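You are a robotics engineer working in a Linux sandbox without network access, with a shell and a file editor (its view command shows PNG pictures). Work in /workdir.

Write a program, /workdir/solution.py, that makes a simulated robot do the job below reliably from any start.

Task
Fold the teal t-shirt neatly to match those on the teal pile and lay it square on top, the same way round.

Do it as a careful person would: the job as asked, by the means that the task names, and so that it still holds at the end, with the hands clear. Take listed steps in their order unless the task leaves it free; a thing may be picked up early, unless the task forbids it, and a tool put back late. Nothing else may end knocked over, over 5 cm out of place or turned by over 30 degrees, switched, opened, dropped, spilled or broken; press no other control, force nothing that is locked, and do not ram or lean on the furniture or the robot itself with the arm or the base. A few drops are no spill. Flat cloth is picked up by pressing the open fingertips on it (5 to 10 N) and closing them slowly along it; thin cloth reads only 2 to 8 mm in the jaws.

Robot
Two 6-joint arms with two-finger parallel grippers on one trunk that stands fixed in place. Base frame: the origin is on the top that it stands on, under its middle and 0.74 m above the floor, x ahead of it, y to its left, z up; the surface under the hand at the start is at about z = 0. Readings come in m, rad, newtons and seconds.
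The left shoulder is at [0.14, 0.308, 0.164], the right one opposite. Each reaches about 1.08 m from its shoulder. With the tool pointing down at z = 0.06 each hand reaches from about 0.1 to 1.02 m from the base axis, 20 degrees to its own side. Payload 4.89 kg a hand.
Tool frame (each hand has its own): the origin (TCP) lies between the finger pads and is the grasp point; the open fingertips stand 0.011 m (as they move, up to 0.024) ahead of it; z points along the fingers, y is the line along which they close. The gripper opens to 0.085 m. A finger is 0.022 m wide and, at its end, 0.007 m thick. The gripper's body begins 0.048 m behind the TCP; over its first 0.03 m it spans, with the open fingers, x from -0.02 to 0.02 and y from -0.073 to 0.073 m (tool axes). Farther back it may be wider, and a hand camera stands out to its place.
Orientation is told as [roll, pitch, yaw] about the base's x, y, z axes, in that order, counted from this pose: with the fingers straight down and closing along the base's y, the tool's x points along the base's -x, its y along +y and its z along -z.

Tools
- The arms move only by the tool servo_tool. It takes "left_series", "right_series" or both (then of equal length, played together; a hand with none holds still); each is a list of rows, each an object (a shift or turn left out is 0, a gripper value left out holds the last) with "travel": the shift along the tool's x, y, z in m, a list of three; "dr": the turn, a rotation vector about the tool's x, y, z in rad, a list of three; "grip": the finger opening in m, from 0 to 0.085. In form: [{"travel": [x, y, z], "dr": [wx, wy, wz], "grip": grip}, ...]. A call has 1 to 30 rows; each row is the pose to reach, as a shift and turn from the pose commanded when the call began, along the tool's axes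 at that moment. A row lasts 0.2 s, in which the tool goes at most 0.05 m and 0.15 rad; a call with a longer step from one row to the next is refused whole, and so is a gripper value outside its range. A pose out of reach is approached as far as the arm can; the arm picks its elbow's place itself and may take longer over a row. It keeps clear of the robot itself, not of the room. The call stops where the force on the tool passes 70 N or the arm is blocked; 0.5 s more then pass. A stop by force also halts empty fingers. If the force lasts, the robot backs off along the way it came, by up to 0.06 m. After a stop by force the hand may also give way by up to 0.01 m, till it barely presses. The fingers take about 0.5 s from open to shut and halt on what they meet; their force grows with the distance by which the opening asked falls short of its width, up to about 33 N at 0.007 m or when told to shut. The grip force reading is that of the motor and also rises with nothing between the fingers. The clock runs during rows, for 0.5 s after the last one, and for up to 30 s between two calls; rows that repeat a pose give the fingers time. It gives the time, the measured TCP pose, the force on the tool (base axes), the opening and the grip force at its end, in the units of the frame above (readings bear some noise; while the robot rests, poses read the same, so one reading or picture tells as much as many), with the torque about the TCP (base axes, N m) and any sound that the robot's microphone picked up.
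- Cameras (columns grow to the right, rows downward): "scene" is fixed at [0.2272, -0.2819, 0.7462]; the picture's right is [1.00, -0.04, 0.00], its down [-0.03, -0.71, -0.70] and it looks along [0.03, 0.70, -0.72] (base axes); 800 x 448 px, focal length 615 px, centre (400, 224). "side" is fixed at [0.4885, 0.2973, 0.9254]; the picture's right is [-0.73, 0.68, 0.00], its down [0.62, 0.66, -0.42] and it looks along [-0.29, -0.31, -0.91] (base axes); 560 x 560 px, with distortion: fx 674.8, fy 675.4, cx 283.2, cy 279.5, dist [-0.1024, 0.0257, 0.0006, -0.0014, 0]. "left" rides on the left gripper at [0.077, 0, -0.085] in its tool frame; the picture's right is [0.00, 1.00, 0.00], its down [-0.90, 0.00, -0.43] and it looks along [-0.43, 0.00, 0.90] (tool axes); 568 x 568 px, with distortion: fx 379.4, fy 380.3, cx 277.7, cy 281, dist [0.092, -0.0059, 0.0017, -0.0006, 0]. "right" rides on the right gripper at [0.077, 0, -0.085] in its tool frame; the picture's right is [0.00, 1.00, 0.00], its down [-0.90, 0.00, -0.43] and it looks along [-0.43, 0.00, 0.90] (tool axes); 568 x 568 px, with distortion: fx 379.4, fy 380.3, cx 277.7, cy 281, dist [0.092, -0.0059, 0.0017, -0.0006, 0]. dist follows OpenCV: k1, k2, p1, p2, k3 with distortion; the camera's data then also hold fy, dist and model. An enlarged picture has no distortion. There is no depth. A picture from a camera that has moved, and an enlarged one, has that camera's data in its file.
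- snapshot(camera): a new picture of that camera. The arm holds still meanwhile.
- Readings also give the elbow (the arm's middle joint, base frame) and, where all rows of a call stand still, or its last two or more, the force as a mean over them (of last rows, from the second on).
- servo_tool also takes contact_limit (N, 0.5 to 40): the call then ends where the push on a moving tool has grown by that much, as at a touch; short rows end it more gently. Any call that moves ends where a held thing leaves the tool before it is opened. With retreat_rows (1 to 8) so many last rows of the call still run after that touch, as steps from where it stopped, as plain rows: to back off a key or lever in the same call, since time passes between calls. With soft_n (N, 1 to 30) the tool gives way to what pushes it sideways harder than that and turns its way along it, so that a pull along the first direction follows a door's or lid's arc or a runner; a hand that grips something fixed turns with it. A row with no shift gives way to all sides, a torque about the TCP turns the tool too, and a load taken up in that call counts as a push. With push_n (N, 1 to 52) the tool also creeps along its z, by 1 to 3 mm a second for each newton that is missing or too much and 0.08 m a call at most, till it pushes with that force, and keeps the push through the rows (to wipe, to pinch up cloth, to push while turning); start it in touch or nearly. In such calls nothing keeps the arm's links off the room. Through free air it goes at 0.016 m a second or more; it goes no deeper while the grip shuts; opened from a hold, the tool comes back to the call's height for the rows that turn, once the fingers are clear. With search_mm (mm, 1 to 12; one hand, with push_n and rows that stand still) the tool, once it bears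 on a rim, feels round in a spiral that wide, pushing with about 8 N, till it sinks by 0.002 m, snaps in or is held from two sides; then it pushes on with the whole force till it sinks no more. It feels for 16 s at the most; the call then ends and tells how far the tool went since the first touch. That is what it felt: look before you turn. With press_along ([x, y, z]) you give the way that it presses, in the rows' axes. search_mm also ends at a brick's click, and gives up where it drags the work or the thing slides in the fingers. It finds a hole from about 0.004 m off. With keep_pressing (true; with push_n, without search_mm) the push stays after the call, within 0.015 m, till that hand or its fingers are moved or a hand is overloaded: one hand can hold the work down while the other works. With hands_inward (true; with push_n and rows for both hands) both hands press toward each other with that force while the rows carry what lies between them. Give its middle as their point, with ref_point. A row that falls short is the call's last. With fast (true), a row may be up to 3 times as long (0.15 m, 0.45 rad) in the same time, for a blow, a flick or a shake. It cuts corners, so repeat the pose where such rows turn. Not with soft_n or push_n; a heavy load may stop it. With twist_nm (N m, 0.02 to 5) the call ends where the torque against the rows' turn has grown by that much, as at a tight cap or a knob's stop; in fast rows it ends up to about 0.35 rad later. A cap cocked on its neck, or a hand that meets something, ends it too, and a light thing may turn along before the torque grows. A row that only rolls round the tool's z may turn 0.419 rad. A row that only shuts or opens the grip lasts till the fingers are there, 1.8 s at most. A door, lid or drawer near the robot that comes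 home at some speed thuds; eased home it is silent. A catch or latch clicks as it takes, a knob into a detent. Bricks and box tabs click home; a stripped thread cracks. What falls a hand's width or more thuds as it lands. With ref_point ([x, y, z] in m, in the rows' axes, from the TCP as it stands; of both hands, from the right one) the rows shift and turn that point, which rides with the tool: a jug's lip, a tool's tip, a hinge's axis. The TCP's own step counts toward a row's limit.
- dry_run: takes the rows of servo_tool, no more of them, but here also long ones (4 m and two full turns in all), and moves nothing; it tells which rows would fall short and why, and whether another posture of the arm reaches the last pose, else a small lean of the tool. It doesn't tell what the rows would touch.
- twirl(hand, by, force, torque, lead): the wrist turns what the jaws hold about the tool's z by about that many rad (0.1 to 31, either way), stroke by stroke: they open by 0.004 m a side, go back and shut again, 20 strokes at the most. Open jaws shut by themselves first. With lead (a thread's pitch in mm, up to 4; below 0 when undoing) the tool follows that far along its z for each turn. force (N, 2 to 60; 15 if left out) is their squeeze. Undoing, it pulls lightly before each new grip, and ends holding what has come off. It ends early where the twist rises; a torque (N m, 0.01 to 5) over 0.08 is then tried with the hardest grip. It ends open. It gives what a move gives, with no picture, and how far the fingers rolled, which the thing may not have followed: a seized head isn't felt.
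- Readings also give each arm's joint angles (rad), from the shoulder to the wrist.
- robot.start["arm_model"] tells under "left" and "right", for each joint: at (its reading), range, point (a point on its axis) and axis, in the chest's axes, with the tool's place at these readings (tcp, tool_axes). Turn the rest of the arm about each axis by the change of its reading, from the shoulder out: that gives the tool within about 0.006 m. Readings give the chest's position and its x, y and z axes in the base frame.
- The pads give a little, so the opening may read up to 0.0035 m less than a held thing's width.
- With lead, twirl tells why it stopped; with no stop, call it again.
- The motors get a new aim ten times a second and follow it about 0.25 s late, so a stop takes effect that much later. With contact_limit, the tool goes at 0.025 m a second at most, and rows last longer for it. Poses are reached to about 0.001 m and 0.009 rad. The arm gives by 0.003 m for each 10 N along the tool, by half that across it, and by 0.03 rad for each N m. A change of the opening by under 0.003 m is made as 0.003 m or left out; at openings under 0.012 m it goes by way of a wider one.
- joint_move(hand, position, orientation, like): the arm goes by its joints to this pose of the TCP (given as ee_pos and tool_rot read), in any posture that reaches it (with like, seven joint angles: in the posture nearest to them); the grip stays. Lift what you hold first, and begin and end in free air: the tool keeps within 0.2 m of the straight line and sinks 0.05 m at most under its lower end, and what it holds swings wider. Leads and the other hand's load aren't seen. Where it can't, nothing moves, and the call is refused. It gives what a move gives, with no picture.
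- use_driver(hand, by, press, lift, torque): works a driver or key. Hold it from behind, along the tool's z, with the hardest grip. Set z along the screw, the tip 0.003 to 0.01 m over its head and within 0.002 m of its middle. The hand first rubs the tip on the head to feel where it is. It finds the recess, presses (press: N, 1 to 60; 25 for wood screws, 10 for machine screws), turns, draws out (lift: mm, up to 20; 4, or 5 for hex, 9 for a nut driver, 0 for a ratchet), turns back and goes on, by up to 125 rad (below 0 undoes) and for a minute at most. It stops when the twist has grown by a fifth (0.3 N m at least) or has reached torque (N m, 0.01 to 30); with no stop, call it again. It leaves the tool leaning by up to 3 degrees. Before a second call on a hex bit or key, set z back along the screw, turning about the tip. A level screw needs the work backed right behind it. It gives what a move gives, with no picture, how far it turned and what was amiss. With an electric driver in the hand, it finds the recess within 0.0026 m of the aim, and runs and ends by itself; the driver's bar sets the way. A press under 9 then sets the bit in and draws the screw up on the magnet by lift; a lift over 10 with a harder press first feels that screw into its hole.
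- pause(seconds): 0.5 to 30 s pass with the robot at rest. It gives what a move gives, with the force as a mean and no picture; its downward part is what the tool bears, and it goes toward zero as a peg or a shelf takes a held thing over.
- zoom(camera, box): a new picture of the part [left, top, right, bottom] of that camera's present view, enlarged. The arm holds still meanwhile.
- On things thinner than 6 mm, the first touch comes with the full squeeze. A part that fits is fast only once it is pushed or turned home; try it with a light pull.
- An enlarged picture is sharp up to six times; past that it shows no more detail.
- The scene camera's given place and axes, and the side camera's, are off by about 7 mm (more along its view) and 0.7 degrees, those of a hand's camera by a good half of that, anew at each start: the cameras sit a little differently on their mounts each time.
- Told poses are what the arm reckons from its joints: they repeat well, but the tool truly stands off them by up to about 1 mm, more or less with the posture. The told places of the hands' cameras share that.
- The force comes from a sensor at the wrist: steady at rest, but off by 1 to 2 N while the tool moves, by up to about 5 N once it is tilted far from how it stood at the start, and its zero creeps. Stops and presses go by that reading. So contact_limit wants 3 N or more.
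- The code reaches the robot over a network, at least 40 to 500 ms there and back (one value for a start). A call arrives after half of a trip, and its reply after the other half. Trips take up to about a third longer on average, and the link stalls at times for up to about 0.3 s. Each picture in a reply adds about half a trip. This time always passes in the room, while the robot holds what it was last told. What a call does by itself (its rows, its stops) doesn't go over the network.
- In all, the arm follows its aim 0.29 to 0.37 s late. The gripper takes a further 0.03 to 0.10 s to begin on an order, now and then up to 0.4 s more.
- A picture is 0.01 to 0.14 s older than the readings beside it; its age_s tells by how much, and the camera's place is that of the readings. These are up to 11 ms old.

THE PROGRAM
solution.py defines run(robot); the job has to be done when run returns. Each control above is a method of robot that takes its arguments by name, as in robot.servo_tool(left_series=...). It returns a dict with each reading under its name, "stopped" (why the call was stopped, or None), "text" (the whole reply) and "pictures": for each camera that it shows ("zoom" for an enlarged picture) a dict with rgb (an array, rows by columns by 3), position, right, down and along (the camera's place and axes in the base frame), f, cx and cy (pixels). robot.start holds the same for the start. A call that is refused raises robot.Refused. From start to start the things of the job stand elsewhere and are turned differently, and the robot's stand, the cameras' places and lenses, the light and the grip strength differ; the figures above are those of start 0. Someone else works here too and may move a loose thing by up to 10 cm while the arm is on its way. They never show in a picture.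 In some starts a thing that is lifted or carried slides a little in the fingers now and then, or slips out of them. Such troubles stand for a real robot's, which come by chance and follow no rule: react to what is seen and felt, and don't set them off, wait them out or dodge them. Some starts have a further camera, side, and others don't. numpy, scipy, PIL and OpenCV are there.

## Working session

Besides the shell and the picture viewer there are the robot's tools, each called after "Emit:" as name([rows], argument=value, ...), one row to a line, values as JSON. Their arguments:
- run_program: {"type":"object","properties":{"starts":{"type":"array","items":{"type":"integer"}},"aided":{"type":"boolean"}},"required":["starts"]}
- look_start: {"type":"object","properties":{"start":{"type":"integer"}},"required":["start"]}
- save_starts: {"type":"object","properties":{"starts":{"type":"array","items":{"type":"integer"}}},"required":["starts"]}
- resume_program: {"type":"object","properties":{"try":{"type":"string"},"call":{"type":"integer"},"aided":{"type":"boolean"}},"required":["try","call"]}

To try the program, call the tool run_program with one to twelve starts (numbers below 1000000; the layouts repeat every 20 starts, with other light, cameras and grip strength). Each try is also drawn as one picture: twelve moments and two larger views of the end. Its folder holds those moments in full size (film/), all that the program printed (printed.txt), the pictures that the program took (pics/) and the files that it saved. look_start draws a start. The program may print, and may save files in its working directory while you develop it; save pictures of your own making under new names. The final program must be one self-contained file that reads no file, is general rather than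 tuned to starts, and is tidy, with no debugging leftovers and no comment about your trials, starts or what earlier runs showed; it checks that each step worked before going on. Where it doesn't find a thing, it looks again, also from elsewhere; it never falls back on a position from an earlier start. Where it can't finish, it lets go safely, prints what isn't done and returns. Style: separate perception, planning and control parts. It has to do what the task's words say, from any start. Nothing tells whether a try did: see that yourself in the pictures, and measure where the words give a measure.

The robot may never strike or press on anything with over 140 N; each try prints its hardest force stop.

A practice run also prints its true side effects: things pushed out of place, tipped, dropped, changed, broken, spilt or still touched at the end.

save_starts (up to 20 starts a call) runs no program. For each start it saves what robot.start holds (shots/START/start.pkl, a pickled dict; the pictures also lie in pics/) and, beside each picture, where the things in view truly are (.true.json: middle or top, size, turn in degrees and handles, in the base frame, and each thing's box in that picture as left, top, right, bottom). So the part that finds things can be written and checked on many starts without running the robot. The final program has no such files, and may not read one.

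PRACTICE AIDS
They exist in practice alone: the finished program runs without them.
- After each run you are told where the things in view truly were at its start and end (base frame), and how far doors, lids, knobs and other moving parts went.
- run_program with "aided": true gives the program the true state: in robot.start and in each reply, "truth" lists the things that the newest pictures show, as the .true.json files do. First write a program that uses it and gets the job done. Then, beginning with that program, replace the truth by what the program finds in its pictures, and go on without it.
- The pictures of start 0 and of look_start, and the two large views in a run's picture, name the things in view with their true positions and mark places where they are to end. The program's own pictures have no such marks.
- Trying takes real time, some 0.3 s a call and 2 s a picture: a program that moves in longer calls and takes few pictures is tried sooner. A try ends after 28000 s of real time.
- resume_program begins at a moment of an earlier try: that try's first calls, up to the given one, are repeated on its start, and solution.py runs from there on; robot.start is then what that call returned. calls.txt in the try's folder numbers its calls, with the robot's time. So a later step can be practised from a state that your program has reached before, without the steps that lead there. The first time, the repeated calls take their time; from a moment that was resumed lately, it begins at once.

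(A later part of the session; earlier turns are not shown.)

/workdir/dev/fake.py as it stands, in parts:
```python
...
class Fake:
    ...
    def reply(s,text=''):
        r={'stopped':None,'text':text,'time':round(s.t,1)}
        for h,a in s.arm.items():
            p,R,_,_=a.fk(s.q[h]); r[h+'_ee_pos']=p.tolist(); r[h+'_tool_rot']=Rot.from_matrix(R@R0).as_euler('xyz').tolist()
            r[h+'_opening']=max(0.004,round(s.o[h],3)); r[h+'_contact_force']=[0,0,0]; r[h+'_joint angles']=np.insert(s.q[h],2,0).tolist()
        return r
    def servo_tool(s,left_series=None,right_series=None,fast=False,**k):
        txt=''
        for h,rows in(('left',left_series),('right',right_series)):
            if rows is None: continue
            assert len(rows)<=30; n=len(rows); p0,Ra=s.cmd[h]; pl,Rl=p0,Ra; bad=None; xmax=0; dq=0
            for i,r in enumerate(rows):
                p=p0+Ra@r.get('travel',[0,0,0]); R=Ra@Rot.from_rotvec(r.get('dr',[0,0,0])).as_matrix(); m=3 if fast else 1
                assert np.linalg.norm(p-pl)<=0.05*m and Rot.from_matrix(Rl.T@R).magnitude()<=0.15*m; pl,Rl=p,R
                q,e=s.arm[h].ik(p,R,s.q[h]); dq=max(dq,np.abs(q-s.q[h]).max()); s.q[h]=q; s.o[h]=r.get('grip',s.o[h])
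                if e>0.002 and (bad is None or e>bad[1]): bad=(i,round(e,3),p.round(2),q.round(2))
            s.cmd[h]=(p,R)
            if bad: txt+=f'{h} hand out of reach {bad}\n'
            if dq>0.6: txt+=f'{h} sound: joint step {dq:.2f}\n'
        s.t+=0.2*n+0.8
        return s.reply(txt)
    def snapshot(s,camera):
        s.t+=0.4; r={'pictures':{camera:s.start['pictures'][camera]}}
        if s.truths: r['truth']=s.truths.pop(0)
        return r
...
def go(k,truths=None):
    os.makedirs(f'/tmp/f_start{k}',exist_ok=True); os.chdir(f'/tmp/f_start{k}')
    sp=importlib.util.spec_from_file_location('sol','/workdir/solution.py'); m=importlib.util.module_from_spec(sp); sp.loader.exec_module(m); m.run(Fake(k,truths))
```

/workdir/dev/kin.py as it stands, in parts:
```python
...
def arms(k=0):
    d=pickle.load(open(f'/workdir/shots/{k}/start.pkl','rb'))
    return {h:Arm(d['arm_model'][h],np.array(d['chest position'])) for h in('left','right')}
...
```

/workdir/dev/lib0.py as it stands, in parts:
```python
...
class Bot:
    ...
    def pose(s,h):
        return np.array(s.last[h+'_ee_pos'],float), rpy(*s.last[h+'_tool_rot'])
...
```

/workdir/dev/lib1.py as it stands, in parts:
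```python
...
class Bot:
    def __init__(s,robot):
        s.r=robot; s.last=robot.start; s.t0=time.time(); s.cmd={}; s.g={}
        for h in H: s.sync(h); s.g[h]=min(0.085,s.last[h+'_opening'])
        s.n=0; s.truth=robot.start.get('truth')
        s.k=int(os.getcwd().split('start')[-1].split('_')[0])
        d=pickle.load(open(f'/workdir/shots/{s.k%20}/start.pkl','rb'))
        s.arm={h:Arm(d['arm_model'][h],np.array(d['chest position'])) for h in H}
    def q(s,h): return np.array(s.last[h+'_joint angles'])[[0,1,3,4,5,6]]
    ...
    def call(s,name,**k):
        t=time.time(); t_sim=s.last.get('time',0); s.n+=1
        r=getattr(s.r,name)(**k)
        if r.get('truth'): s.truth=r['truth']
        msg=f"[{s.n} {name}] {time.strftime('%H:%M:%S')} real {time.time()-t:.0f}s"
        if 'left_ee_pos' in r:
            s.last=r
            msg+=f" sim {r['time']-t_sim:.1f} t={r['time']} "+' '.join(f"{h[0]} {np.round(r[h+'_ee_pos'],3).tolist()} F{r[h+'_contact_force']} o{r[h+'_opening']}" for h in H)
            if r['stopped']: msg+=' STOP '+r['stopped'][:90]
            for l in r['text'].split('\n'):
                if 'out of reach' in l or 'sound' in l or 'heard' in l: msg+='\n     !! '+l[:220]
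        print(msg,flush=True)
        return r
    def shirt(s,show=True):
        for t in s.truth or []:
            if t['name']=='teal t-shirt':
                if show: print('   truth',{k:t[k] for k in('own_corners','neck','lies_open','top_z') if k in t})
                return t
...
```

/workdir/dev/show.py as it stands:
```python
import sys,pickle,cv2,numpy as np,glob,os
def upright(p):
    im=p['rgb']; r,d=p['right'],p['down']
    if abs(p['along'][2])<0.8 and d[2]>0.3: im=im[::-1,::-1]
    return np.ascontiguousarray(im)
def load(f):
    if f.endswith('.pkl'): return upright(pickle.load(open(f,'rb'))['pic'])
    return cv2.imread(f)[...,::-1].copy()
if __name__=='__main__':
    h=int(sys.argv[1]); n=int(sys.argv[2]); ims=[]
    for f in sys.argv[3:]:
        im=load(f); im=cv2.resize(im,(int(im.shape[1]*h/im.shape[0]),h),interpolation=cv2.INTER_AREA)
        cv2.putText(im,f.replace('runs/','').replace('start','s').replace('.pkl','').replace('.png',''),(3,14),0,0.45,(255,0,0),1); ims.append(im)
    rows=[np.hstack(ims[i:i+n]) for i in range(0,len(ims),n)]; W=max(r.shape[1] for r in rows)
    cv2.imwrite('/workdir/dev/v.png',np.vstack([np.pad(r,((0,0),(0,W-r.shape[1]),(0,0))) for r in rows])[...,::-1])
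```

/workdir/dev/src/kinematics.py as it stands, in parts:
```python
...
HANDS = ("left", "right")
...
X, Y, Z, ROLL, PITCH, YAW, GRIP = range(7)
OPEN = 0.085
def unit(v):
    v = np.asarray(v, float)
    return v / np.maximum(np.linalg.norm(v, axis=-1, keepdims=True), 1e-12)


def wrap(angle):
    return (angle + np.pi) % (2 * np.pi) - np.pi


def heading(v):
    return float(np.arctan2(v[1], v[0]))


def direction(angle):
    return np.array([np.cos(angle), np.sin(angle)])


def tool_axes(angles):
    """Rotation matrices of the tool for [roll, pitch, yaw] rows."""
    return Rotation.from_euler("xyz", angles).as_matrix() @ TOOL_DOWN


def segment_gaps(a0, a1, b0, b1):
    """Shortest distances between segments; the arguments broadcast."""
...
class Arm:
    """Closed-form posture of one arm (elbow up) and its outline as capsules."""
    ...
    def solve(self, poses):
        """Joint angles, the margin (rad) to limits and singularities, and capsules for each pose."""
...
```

```bash
cd /workdir/dev; cat > src/motion.py <<'E'
from kinematics import *


def tip_reach(opening):
    """How far the fingertips stand ahead of the TCP at an opening."""
    return 0.024 - 0.057 + np.sqrt(0.057 ** 2 - np.maximum(opening / 2 - 0.006, 0) ** 2)


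def tips_to_tcp(tips):
    """TCP poses for poses that give the fingertips' place and lowest height."""
    poses = tips.copy()
    poses[:, :3] -= tip_reach(tips[:, GRIP:]) * tool_axes(tips[:, ROLL:GRIP])[:, :, 2]
    poses[:, Z] += 0.009 * np.abs(np.sin(tips[:, PITCH]))
    return poses


def tcp_to_tips(pose):
    return 2 * pose - tips_to_tcp(pose[None])[0]


class Route:
    """Fingertip rows for both hands. Pitch is only a wish: Cell.plan settles it."""

    def __init__(self, poses):
        self.rows = {h: [tcp_to_tips(poses[h])] for h in HANDS}
        self.firm = {h: [0.0] for h in HANDS}
        self.breaks = []

    def at(self, hand):
        return self.rows[hand][-1]

    def to(self, goals, rows=1, step=0.045, turn=0.3, firm=1.0, swing_about=None):
        """Adds a leg. goals maps hands to dicts with any of at, z, roll, pitch, yaw, grip."""
        ends = {}
        for hand in HANDS:
            end, goal = self.at(hand).copy(), goals.get(hand, {})
            place = goal.get("at", ())
            end[:len(place)] = place
            for name, index in (("z", Z), ("roll", ROLL), ("pitch", PITCH), ("yaw", YAW), ("grip", GRIP)):
                end[index] = goal.get(name, end[index])
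            change = end - self.at(hand)
            rows = max(rows, np.linalg.norm(change[:3]) / step, np.linalg.norm(change[ROLL:GRIP]) / turn)
            ends[hand] = end
        rows = int(np.ceil(rows))
        for hand in HANDS:
            start = self.at(hand)
            leg = np.linspace(start, ends[hand], rows + 1)[1:]
            if swing_about:
                pivot = swing_about[hand]
                a, b = start[:2] - pivot, ends[hand][:2] - pivot
                radii = np.linspace(np.linalg.norm(a), np.linalg.norm(b), rows + 1)[1:]
                leg[:, :2] = pivot + radii[:, None] * unit(leg[:, :2] - pivot)
            self.rows[hand] += list(leg)
            self.firm[hand] += [goals.get(hand, {}).get("firm", firm)] * rows
        return self

    def pause_here(self):
        """Ends a piece, so that the controller can check how things stand."""
        self.breaks.append(len(self.rows["left"]) - 1)
        return self


class Plan:
    def __init__(self, poses, breaks, cost, margin):
        self.cost, self.margin = cost, margin
        cuts = sorted({0, *breaks, len(poses["left"]) - 1})
        self.pieces = [{h: poses[h][a + 1:b + 1] for h in HANDS} for a, b in zip(cuts, cuts[1:])]


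class Cell:
    """The two arms, the camera mast between them, the table top and the wall."""

    MAST = np.array([[[0.0, 0.0, 0.0], [0.03, 0.0, 0.1]], [[0.01, 0.0, 0.12], [-0.25, 0.0, 1.0]]])
    MAST_RADII = np.array([0.05, 0.025])
    LAMP_HEIGHT = 1.1
    PITCHES = np.arange(-12, 13) * 0.1
    COMFORT = 0.025

    def __init__(self, start, wall):
        chest = np.array(start["chest position"])
        self.arms = {h: Arm(start["arm_model"][h], chest) for h in HANDS}
        self.bases = {h: self.arms[h].base[:2] for h in HANDS}
        self.wall = wall

    def margins(self, hand, poses):
        """Room (m) that one arm has to its limits and the fixed things, and its capsules."""
        arm = self.arms[hand]
        joints, slack, ends = arm.solve(poses)
        radii, part = Arm.RADII, Arm.HAND_PARTS
        wrist_turn = arm.side * (joints[:, 0] * arm.side - poses[:, YAW])
        room = [0.15 * slack, 0.15 * (arm.limits[5, 1] + 0.5 - np.abs(wrist_turn)),
                (self.wall - ends[..., X].max(0) - radii).min(1),
                (self.LAMP_HEIGHT - ends[..., Z].max(0) - radii).min(1),
                (ends[..., Z].min(0) - radii)[:, [5, 6, 7, 8, 10]].min(1)]
        gaps = segment_gaps(ends[0, :, 2:, None], ends[1, :, 2:, None], self.MAST[:, 0], self.MAST[:, 1])
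        room.append((gaps - radii[2:, None] - self.MAST_RADII).min((1, 2)))
        gaps = segment_gaps(ends[0, :, 6:, None], ends[1, :, 6:, None], ends[0, :, None, :3], ends[1, :, None, :3])
        room.append((gaps - radii[6:, None] - radii[:3]).min((1, 2)) + 0.01)
        gaps = segment_gaps(ends[0, :, 8:], ends[1, :, 8:], ends[0, :, 4:5], ends[1, :, 4:5])
        room.append((gaps - radii[8:] - radii[4]).min(1))
        return np.min(room, axis=0), ends

    @staticmethod
    def between(ends, others):
        """Room between the outer parts of one arm and the whole of the other."""
        gaps = segment_gaps(ends[0, ..., 4:, None, :], ends[1, ..., 4:, None, :],
                            others[0, ..., None, :, :], others[1, ..., None, :, :])
        return (gaps - Arm.RADII[4:, None] - Arm.RADII).min((-1, -2))

    def _smoothest(self, cost, start, limit):
        """Cheapest run of pitches through a rows-by-pitches cost table."""
        change = np.abs(self.PITCHES[:, None] - self.PITCHES)
        moving = np.where(change < limit, 0.5 * change + 20 * change ** 2, 1e6)
        total, back = 300 * (self.PITCHES - start) ** 2, []
        for row in cost[1:]:
            options = total + moving
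            back.append(options.argmin(1))
            total = options.min(1) + row
        run = [total.argmin()]
        for pointers in back[::-1]:
            run.append(pointers[run[-1]])
        return np.array(run[::-1]), total.min()

    def plan(self, route):
        """Picks each row's pitch so that both arms have room."""
        count, tables = len(self.PITCHES), {}
        for hand in HANDS:
            tips = np.array(route.rows[hand])
            grid = np.repeat(tips[:, None], count, 1)
            grid[..., PITCH] = self.PITCHES
            room, ends = self.margins(hand, tips_to_tcp(grid.reshape(-1, 7)))
            wish = np.array(route.firm[hand])[:, None] * (self.PITCHES - tips[:, PITCH:YAW]) ** 2
            tables[hand] = tips, room.reshape(-1, count), ends.reshape(2, len(tips), count, -1, 3), wish
        runs, costs, rooms, poses = {}, {}, {}, {}
        for hand, other in (("left", "right"), ("right", "left"), ("left", "right")):
            tips, room, ends, wish = tables[hand]
            index = np.arange(len(tips))
            if other in runs:
                room = np.minimum(room, self.between(ends, tables[other][2][:, index, runs[other], None]))
            penalty = 1.5 * (np.maximum(self.COMFORT - room, 0) / 0.01) ** 2 + 3000 * np.maximum(-room, 0)
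            runs[hand], costs[hand] = self._smoothest(wish + penalty, tips[0, PITCH], 0.25)
            rooms[hand] = room[index, runs[hand]]
        for hand in HANDS:
            tips = tables[hand][0]
            tips[1:, PITCH] = self.PITCHES[runs[hand][1:]]
            poses[hand] = tips_to_tcp(tips)
        margin = min(rooms[h][1:].min() - min(rooms[h][0], 0) for h in HANDS)
        return Plan(poses, route.breaks, sum(costs.values()) + 0.3 * len(poses["left"]), margin)

    def yaw_choices(self, hand, place, jaw_angle):
        """The two yaws that close the jaws along a direction and suit the wrist at a place."""
        natural = heading(np.asarray(place[:2]) - self.bases[hand]) - 0.3 * self.arms[hand].side
        return [natural + wrap(jaw_angle + turn - natural) for turn in (-np.pi / 2, np.pi / 2)]


class Driver:
    """Plays rows of TCP poses and keeps track of what was commanded."""

    def __init__(self, robot):
        self.robot, self.reading = robot, robot.start
        self.poses = {h: self.measured(h) for h in HANDS}

    def measured(self, hand, yaw_near=0.0):
        roll, pitch, yaw = self.reading[hand + "_tool_rot"]
        return np.r_[self.reading[hand + "_ee_pos"], roll, pitch, yaw_near + wrap(yaw - yaw_near),
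                     min(self.reading[hand + "_opening"], OPEN)]

    def opening(self, hand):
        return self.reading[hand + "_opening"]

    def force(self, hand):
        return np.array(self.reading[hand + "_contact_force"])

    def play(self, piece, **options):
        """Returns why the move ended early, or None."""
        both = np.stack([np.vstack([self.poses[h], piece[h]]) for h in HANDS], 1)
        rows = [both[0]]
        for a, b in zip(both, both[1:]):
            limit = 1.0 if options else 3.0
            need = max(np.linalg.norm((b - a)[:, :3], axis=1).max() / 0.049,
                       np.abs((b - a)[:, ROLL:GRIP]).sum(1).max() / 0.148) / limit
            rows += list(np.linspace(a, b, int(need) + 2)[1:])
        calls = -(-(len(rows) - 1) // 30)
        for part in np.array_split(np.array(rows[1:]), calls):
            trouble = self._call({h: part[:, i] for i, h in enumerate(HANDS)}, options)
            if trouble:
                return trouble
        return None

    def _call(self, piece, options):
        arguments = dict(options)
        for hand in HANDS:
            path = np.vstack([self.poses[hand], piece[hand]])
            steps = np.diff(path, axis=0)
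            if np.abs(steps).max() < 1e-7 and (hand == "left" or "left_series" in arguments):
                continue
            axes = tool_axes(path[:, ROLL:GRIP])
            travel = (path[1:, :3] - path[0, :3]) @ axes[0]
            turns = Rotation.from_matrix(axes[0].T @ axes[1:]).as_rotvec()
            series = [{"travel": t.tolist(), "dr": r.tolist()} for t, r in zip(travel, turns)]
            for row, grip, step in zip(series, path[1:, GRIP], steps[:, GRIP]):
                if abs(step) > 1e-6:
                    row["grip"] = float(np.clip(grip, 0, OPEN))
            arguments[hand + "_series"] = series
            if np.linalg.norm(steps[:, :3], axis=1).max() > 0.0495 or np.abs(steps[:, ROLL:GRIP]).sum(1).max() > 0.149:
                arguments["fast"] = True
        self.reading = self.robot.servo_tool(**arguments)
        trouble = self.reading["stopped"]
        for hand in HANDS:
            goal = piece[hand][-1]
            now = self.measured(hand, goal[YAW])
            short = hand + " hand out of reach" in self.reading["text"] and (
                np.linalg.norm((now - goal)[:3]) > 0.006 or np.abs(now - goal)[ROLL:GRIP].max() > 0.04)
            if self.reading["stopped"] or short or "push_n" in options:
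                now[GRIP] = goal[GRIP] if not self.reading["stopped"] else now[GRIP] * (now[GRIP] > 0.025)
                goal = now
            if short and not trouble:
                trouble = hand + " hand fell short"
            self.poses[hand] = goal.copy()
        return trouble
E
cat > src/vision.py <<'E'
from kinematics import *
import cv2
from scipy import ndimage, optimize


class View:
    """A picture with its camera; offset corrects the camera's mounting (shift, turn in its own axes)."""

    def __init__(self, picture, offset=np.zeros(6)):
        self.picture, self.rgb = picture, picture["rgb"]
        told = np.array([picture["right"], picture["down"], picture["along"]], float).T
        self.origin = np.array(picture["position"]) + told @ offset[:3]
        self.axes = told @ Rotation.from_rotvec(offset[3:]).as_matrix()
        self.matrix = np.array([[picture["f"], 0, picture["cx"]],
                                [0, picture.get("fy", picture["f"]), picture["cy"]], [0, 0, 1.0]])
        self.distortion = np.array(picture.get("dist", np.zeros(5)), float)

    def project(self, points):
        local = (points - self.origin) @ self.axes
        depth = np.maximum(local[..., 2], 1e-3)
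        u, v = np.clip(local[..., 0] / depth, -2, 2), np.clip(local[..., 1] / depth, -2, 2)
        k1, k2, p1, p2, _ = self.distortion
        r2 = u * u + v * v
        gain = 1 + k1 * r2 + k2 * r2 * r2
        u, v = (u * gain + 2 * p1 * u * v + p2 * (r2 + 2 * u * u), v * gain + 2 * p2 * u * v + p1 * (r2 + 2 * v * v))
        return np.stack([u, v], -1) * np.diag(self.matrix)[:2] + self.matrix[:2, 2]

    def rays(self, pixels):
        flat = cv2.undistortPoints(np.asarray(pixels, float).reshape(-1, 1, 2), self.matrix, self.distortion)[:, 0]
        return unit(np.c_[flat, np.ones(len(flat))] @ self.axes.T)

    def on_plane(self, pixels, z):
        rays = self.rays(pixels)
        return (self.origin + rays * ((z - self.origin[Z]) / rays[:, Z:]))[:, :2]


class TopMap:
    """A view redrawn on a level plane: rows run along the base's x, columns along its y."""

    def __init__(self, view, z, low=(-0.1, -0.8), high=(0.9, 0.9), cell=0.002):
        self.view, self.z, self.low, self.cell = view, z, np.array(low, float), cell
        xs, ys = np.meshgrid(np.arange(low[0], high[0], cell), np.arange(low[1], high[1], cell), indexing="ij")
        self.places = np.stack([xs, ys], -1)
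        self.pixels = view.project(np.stack([xs, ys, np.full_like(xs, z)], -1)).astype(np.float32)
        self.rgb = self.redraw(view.rgb)
        self.seen = self.redraw(unblocked(view.rgb).astype(np.uint8) * 255) > 250

    def redraw(self, image):
        return cv2.remap(image, self.pixels[..., 0], self.pixels[..., 1], cv2.INTER_LINEAR)

    def index(self, places):
        return (np.asarray(places) - self.low) / self.cell

    def sample(self, field, places, order=1):
        return ndimage.map_coordinates(field, np.moveaxis(self.index(places), -1, 0), order=order, mode="nearest")


def unblocked(rgb):
    """Pixels of a hand camera that its open fingers leave free."""
    rows, columns = np.indices(rgb.shape[:2]) / rgb.shape[0]
    return ~((rows > 0.595) & (np.abs(columns - 0.49) > 0.215)) & (rows < 0.93)


def tealness(rgb):
    red, green, blue = np.moveaxis(cv2.GaussianBlur(rgb, (0, 0), 0.7).astype(np.float32), -1, 0)
    score = (np.minimum(green, 1.25 * blue) - red) / (green + red + 10)
    return np.where(blue < 1.12 * green + 2, score, 0)


def table_edges(view):
    """Where the table ends: x of the wall and y of its left edge (None where not seen)."""
    top = TopMap(view, 0.0, (0.2, -0.4), (0.9, 0.9))
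    shade = np.log(top.rgb.astype(np.float32) + 10)
    usable = top.seen & ~ndimage.binary_dilation(tealness(top.rgb) > 0.1, iterations=10)
    xs, ys = top.places[:, 0, X], top.places[0, :, Y]

    def first_line(axis, along, allowed, least):
        change = np.abs(ndimage.gaussian_filter1d(shade, 1.5, axis=axis, order=1)).sum(-1)
        valid = ndimage.binary_erosion(usable & allowed, iterations=5)
        profile = np.array([np.percentile(c[v], 30) if v.sum() > 30 else 0
                            for c, v in zip(np.moveaxis(change, axis, 0), np.moveaxis(valid, axis, 0))])
        if profile.max() < least:
            return None
        return float(along[np.argmax(profile > 0.6 * profile.max())])

    wall = first_line(0, xs, (xs[:, None] > 0.5) & (ys < 0.45), 0.03)
    left = first_line(1, ys, (xs[:, None] < (wall or 0.6) - 0.02) & (ys > 0.35), 0.05)
    return wall, left
E
cat > t1.py <<'E'
import sys; sys.path.insert(0,'src')
from vision import *
import pickle,time
for k in range(20):
    d=pickle.load(open(f'../shots/{k}/start.pkl','rb')); t=time.time()
    print(k,[np.round(np.array(table_edges(View(d['pictures'][h])),float),3).tolist() for h in HANDS], round(time.time()-t,2))
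E
python3 t1.py
```

```text
0 [[0.68, 0.638], [0.686, nan]] 0.14
1 [[0.686, 0.638], [0.672, nan]] 0.1
2 [[nan, 0.588], [0.738, nan]] 0.1
3 [[0.63, 0.686], [0.628, nan]] 0.1
4 [[nan, 0.588], [0.724, nan]] 0.1
5 [[0.636, 0.484], [0.63, nan]] 0.11
6 [[0.732, 0.686], [0.736, nan]] 0.1
7 [[0.728, 0.492], [0.738, nan]] 0.1
8 [[0.684, 0.662], [0.684, nan]] 0.1
9 [[0.726, 0.584], [0.746, nan]] 0.1
10 [[0.642, 0.688], [0.638, nan]] 0.13
11 [[nan, 0.652], [0.686, nan]] 0.09
12 [[0.634, 0.486], [0.638, nan]] 0.1
13 [[0.688, 0.646], [0.682, nan]] 0.1
14 [[nan, 0.588], [0.734, nan]] 0.1
15 [[nan, 0.694], [0.736, nan]] 0.09
16 [[0.628, 0.706], [0.632, nan]] 0.09
17 [[0.738, 0.684], [0.74, nan]] 0.1
18 [[0.734, 0.506], [0.736, nan]] 0.09
19 [[nan, 0.694], [0.736, nan]] 0.09
```

```bash
cd /workdir/dev
cat > spy.py <<'E'
"""development wrapper round the robot: logs calls, keeps the truth, pickles pictures"""
import time,os,pickle,numpy as np
class Spy:
    def __init__(s,robot):
        s.r=robot; s.start=robot.start; s.Refused=robot.Refused; s.n=0; s.t=robot.start.get('time',0); s.truth=robot.start.get('truth'); s.tag='pic'
        s.k=int(os.getcwd().split('start')[-1].split('_')[0]); s.last=robot.start
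    def shirt(s):
        for t in s.truth or []:
            if t['name']=='teal t-shirt': return t
    def __getattr__(s,name):
        def f(**k):
            t=time.time(); s.n+=1; r=getattr(s.r,name)(**k)
            if r.get('truth'): s.truth=r['truth']
            msg=f"[{s.n} {name[:5]}] {time.strftime('%H:%M:%S')} {time.time()-t:.0f}s"
            if 'left_ee_pos' in r:
                msg+=f" sim {r['time']-s.t:.1f} t={r['time']} "+' '.join(f"{h[0]} {np.round(r[h+'_ee_pos'],3).tolist()} {np.round(r[h+'_tool_rot'],1).tolist()} F{r[h+'_contact_force']} o{r[h+'_opening']}" for h in('left','right')).replace(', ',',')
                s.t=r['time']; s.last=r
                if r['stopped']: msg+='\n     !! STOP '+r['stopped'][:160]
                for l in r['text'].split('\n'):
                    if 'out of reach' in l or 'sound' in l or 'heard' in l: msg+='\n     !! '+l[:200]
            for c,p in r.get('pictures',{}).items():
                pickle.dump({'pic':p,'truth':r.get('truth'),'reading':{a:b for a,b in s.last.items() if a not in('pictures',)}},open(f'{s.n:03d}_{s.tag}.pkl','wb')); msg+=f' {s.tag}'
                sh=s.shirt()
                if sh and r.get('truth'): msg+=f" {sh.get('own_corners')} n{sh.get('neck')} open {sh.get('lies_open')} top {sh.get('top_z')}".replace(', ',',')
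            print(msg,flush=True)
            return r
        return f
E
cat > exp3.py <<'E'
import sys, itertools, time
sys.path[:0]=['/workdir/dev','/workdir/dev/src']
from motion import *
from vision import *
from spy import Spy
L,R=HANDS
class Job:
    def __init__(s,robot):
        s.robot=Spy(robot); s.d=Driver(s.robot)
        e=[table_edges(View(robot.start['pictures'][h])) for h in HANDS]
        s.wall=min(w for w,_ in e if w); s.left=e[0][1]; s.cell=Cell(robot.start,s.wall)
    def best(s,build,*choices):
        t=time.process_time()
        plans=[(s.cell.plan(build(Route(s.d.poses),*c)),c) for c in itertools.product(*choices)]
        p,c=min(plans,key=lambda a:a[0].cost)
        print('   plan',build.__name__,[(round(a.cost),round(a.margin,3)) for a,_ in plans],np.round(c,2),'cpu %.2f'%(time.process_time()-t))
        return p
    def run(s,plan):
        for p in plan.pieces: s.d.play(p)
    def snap(s,h,tag):
        s.robot.tag=tag; return View(s.robot.snapshot(camera=h)['pictures'][h])
    def looks(s):
        return {L:dict(at=(min(0.42,s.wall-0.24),s.yc,0.56),yaw=0,roll=0,pitch=0.3,grip=OPEN,firm=5),R:dict(at=(0.36,min(-0.28,s.yc-0.45),0.33),yaw=0,roll=0,pitch=0.4,grip=OPEN)}
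    def free(s,r,g): return r.to(g,step=0.11,turn=0.38,swing_about=s.cell.bases)
def pinch(r,job,spec,extra={},o=0.05,n=4,z=0.0):
    job.free(r,{**extra,**{h:dict(at=(*p,0.11),yaw=y,roll=0,pitch=0,grip=o) for h,(p,y) in spec.items()}})
    r.to({h:dict(z=0.012+z) for h in spec},rows=2,step=0.1); r.to({h:dict(z=0.011+z) for h in spec}).pause_here()
    r.to({h:dict(z=z) for h in spec},rows=1)
    r.to({h:dict(grip=0,z=z+0.0005) for h in spec},rows=n); r.to({h:dict(z=z+0.001) for h in spec},rows=1)
    return r.pause_here()
def outline(view):
    top=TopMap(view,0.005); m=(tealness(top.rgb)>0.12)&top.seen
    return top,m
def run(robot):
    j=Job(robot); k=j.robot.k; V=VAR[k]; d=j.d; cell=j.cell
    j.yc=j.left-0.40
    def look(r): return j.free(r,j.looks())
    j.run(j.best(look)); j.snap(L,'heap'); j.snap(R,'pile')
    pile=[t for t in j.robot.truth if t['name'].startswith('folded')][0]; pc=np.array(pile['centre']); a=np.radians(pile['yaw'])
    ymin=pc[1]+abs(np.sin(a))*0.1075+abs(np.cos(a))*0.122+0.02
    t=j.robot.shirt() or [x for x in robot.start['truth'] if x['name']=='teal t-shirt'][0]
    S=np.array(t['own_corners'][3])[:2]; out=unit(S-np.array(t['centre'])[:2]); g=S-V.get('inset',0.022)*out
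    HP=np.array([min(0.44,j.wall-0.2),0.08,0.70])
    def lift(r,y):
        pinch(r,j,{R:(g,y)},{L:dict(at=(0.36,0.62,0.40),yaw=-1.3,pitch=-0.8,roll=0)},z=V['z'])
        r.to({R:dict(z=0.2)},rows=3,step=0.1)
        r.to({R:dict(at=HP,yaw=0.8,pitch=-0.7),L:dict(at=(0.42,0.44,0.34),yaw=-1.55,pitch=-0.9,firm=10)},step=0.08)
        return r.to({R:dict(z=HP[2]+0.002)},rows=2)
    j.run(j.best(lift,cell.yaw_choices(R,g,heading(out)+np.pi/2)))
    j.snap(L,'hangA')
    def low():
        t=j.robot.shirt(); C=np.array(t['own_corners']); i=np.argmin(C[:3,2]); print('   lowest',i); return C[i]+0.025*unit(t['centre']-C[i])
    P=low(); yaw=-0.75; ax=tool_axes([0,-1.0,yaw])[:,2]
    def near(r): return r.to({L:dict(at=P-0.15*ax,yaw=yaw,pitch=-1.0,firm=10)},step=0.1)
    j.run(j.best(near)); j.snap(L,'hangB'); P=low()
    D=np.linalg.norm(P-HP)+V.get('extra',0.01); y0=max(ymin,-0.2)+0.02; x1=j.wall-0.08; x0=max(x1-0.40,0.25)
    print('   D',D)
    def catch(r):
        r.to({L:dict(at=P+0.022*ax,firm=10)}); r.to({L:dict(at=P+0.023*ax,grip=0,firm=10)}); r.to({L:dict(at=P+0.022*ax,firm=10)},rows=3).pause_here()
        r.to({L:dict(at=(0.40,y0+D,0.5),yaw=-0.9,pitch=-0.6),R:dict(at=(0.40,y0,0.5),yaw=0.9,pitch=-0.6)},rows=7,step=0.1).pause_here()
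        r.to({h:dict(at=(x0,r.at(h)[Y],0.38),pitch=-0.2) for h in HANDS},rows=4,step=0.06)
        r.to({h:dict(z=0.32) for h in HANDS},rows=2)
        r.to({L:dict(at=(x1,y0+D,0.02),pitch=-0.3),R:dict(at=(x1,y0,0.02),pitch=-0.3)},rows=10)
        r.to({h:dict(z=0.012,grip=0.04) for h in HANDS}); r.to({h:dict(z=0.013) for h in HANDS},rows=2)
        r.to({h:dict(z=0.12) for h in HANDS},step=0.06)
        return j.free(r,j.looks())
    j.run(j.best(catch)); view=j.snap(L,'diag'); t=j.robot.shirt(); C=np.array(t['own_corners'])[:,:2]; neck=np.array(t['neck'][:2])
    top,m=outline(view); lab,_=ndimage.label(m); m=lab==np.bincount(lab[m&(top.places[...,1]>ymin)]).argmax()
    c=max(cv2.findContours(m.astype(np.uint8),cv2.RETR_EXTERNAL,cv2.CHAIN_APPROX_NONE)[0],key=len)[:,0,::-1]*top.cell+top.low
    H2,S2=C[1],C[2]
    if abs(np.linalg.norm(H2-S2)-0.37)>0.05: print('not a diagonal lay'); return
    i=np.argmin(np.linalg.norm(c-S2,axis=1)); c=np.roll(c,-i,0)
    if np.linalg.norm(c[25]-neck)>np.linalg.norm(c[-25]-neck): c=c[::-1]
    e=c[np.argmax(np.linalg.norm(c-S2,axis=1)>=V['d'])]
    sgn=np.sign(np.linalg.det([S2-H2,S2-neck])); vv=direction(heading(S2-H2)-sgn*0.265); uu=direction(heading(vv)+sgn*np.pi/2)
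    gs=e-0.012*uu-0.008*vv; gh=H2+0.022*vv-0.008*uu
    us,vs=0.176+(gs-H2)@uu,(gs-H2)@vv; uh,vh=0.168,0.022
    print('   grasp',gs,gh,'us,vs',us,vs)
    yh=max(ymin,-0.25)+0.02+0.46; fold=V.get('fold'); xf=j.wall-0.10
    if not fold: xf=j.wall-0.045-(us-0.105)
    def side(r,yl,yr):
        pinch(r,j,{L:(gh,yl),R:(gs,yr)},z=V['z'],o=V.get('o',0.05))
        ya={}
        for h,y in((L,yl),(R,yr)):
            rot=wrap(-np.pi/2-heading(vv)); ya[h]=y+rot; ya[h]=np.pi/2+np.pi*np.round((ya[h]-np.pi/2)/np.pi)
        Yh={L:yh-vh,R:yh-vs}; rr={L:uh-0.105,R:us-0.105}
        def at(m,al,lean=0): return {h:dict(at=(xf+m+(rr[h]-m)*np.sin(al),Yh[h],max(0.012,(rr[h]-m)*np.cos(al))),yaw=ya[h],roll=-lean*np.sin(ya[h]),pitch=0) for h in HANDS}
        r.to({h:dict(z=0.10) for h in HANDS},rows=2,step=0.06)
        g0=at(-0.42,0.0); 
        for h in HANDS: g0[h]['at']=(max(xf-0.37,0.22 if h==L else 0.15),)+tuple(g0[h]['at'][1:])
        mid={h:dict(at=(0.38,Yh[h],g0[h]['at'][2]),yaw=ya[h]) for h in HANDS}
        r.to(mid,step=0.08); r.to(g0,step=0.05); r.to({},rows=1)
        al=V['al']
        r.to(at(-0.33,al*0.6),rows=3); r.to(at(-0.1,al,0.2),rows=7)
        if fold:
            r.to(at(0,al,0.35),rows=4); r.to(at(0,-0.4,0.35),rows=2); r.to(at(0,-1.0,0.35),rows=2); r.to(at(0,-1.5,0.35),rows=2)
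        else:
            r.to(at(0,0.8,0.4),rows=4); r.to(at(0,1.57,0.5),rows=3)
        r.to({},rows=1).pause_here()
        r.to({h:dict(grip=0.035,z=0.014) for h in HANDS}); r.to({h:dict(z=0.016) for h in HANDS},rows=2)
        r.to({h:dict(z=0.12) for h in HANDS},step=0.06)
        return j.free(r,j.looks())
    p=j.best(side,cell.yaw_choices(L,gh,heading(uu)),cell.yaw_choices(R,gs,heading(uu)))
    print('   xf',xf,'yh',yh)
    j.run(p); j.snap(L,'laid')
VAR={15:dict(z=0.001,d=0.04,al=0.35),18:dict(z=0.002,d=0.01,al=0.35),7:dict(z=0.003,d=0.08,al=0.35),14:dict(z=0.002,d=0.12,al=0.35),
     9:dict(z=0.002,d=0.05,al=0.55),2:dict(z=0.002,d=0.05,al=0.2),
     3:dict(z=0.001,d=0.04,al=0.35,fold=1),10:dict(z=0.002,d=0.07,al=0.35,fold=1),0:dict(z=0.003,d=0.04,al=0.55,fold=1),5:dict(z=0.002,d=0.02,al=0.35,fold=1),
     4:dict(z=0.002,d=0.04,al=0.2,fold=1),6:dict(z=0.002,d=0.10,al=0.35,fold=1)}
E
cat > ../solution.py <<'E'
import sys
sys.path.insert(0,'/workdir/dev')
from exp3 import run
E
cat > tf.py <<'E'
import fake,sys,numpy as np,cv2,pickle
sys.path.insert(0,'src')
import exp3, vision
P=[{'name':'folded teal t-shirt','centre':[.25,-.2,.03],'yaw':-90}]
def sh(c,n=(0,0,0),ce=(.42,.1,.45)): return [{'name':'teal t-shirt','centre':list(ce),'own_corners':c,'neck':n,'lies_open':0,'top_z':0}]
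def outline(view):
    top=vision.TopMap(view,0.005); m=np.zeros(top.seen.shape,np.uint8)
    cv2.fillPoly(m,[np.int32(top.index(np.array([[.56,.5],[.22,.31],[.2,.2],[.3,.05],[.56,-.03]]))[:,::-1])],1); return top,m>0
exp3.outline=outline
for k in map(int,sys.argv[1:]):
    f=fake.Fake(k); t0=[t for t in f.start['truth'] if t['name']=='teal t-shirt']
    T=sh([[.45,.2,.35],[.42,.1,.18],[.38,.1,.25],[.42,.12,.72]])
    print('=====',k); fake.go(k,[t0+P,t0+P,T,T,sh([[0,0,0],[.56,.5,0],[.22,.31,0],[.56,-.03,0]],(.3,.08,0))]*2)
E
python3 tf.py 15 3 10 5 0 | cut -c1-170 | grep -E '==|plan|!!|grasp'
```

```text
===== 15Traceback (most recent call last):
  File "/workdir/dev/tf.py", line 13, in <module>
    print('=====',k); fake.go(k,[t0+P,t0+P,T,T,sh([[0,0,0],[.56,.5,0],[.22,.31,0],[.56,-.03,0]],(.3,.08,0))]*2)
                      ~~~~~~~^^^^^^^^^^^^^^^^^^^^^^^^^^^^^^^^^^^^^^^^^^^^^^^^^^^^^^^^^^^^^^^^^^^^^^^^^^^^^^^^^^
  File "/workdir/dev/fake.py", line 40, in go
    sp=importlib.util.spec_from_file_location('sol','/workdir/solution.py'); m=importlib.util.module_from_spec(sp); sp.loader.exec_module(m); m.run(Fake(k,truths))
                                                                                                                                              ~~~~~^^^^^^^^^^^^^^^^
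  File "/workdir/dev/exp3.py", line 38, in run
    j.run(j.best(look)); j.snap(L,'heap'); j.snap(R,'pile')
          ~~~~~~^^^^^^
  File "/workdir/dev/exp3.py", line 14, in best
    plans=[(s.cell.plan(build(Route(s.d.poses),*c)),c) for c in itertools.product(*choices)]
            ~~~~~~~~~~~^^^^^^^^^^^^^^^^^^^^^^^^^^^^
  File "/workdir/dev/src/motion.py", line 131, in plan
    room, ends = self.margins(hand, tips_to_tcp(grid.reshape(-1, 7)))
                 ~~~~~~~~~~~~^^^^^^^^^^^^^^^^^^^^^^^^^^^^^^^^^^^^^^^^
  File "/workdir/dev/src/motion.py", line 92, in margins
    (self.wall - ends[..., X].max(0) - radii).min(1),
     ~~~~~~~~~~~~~~~~~~~~~~~~~~~~~~~~^~~~~~~
ValueError: operands could not be broadcast together with shapes (11,2) (11,) 
```

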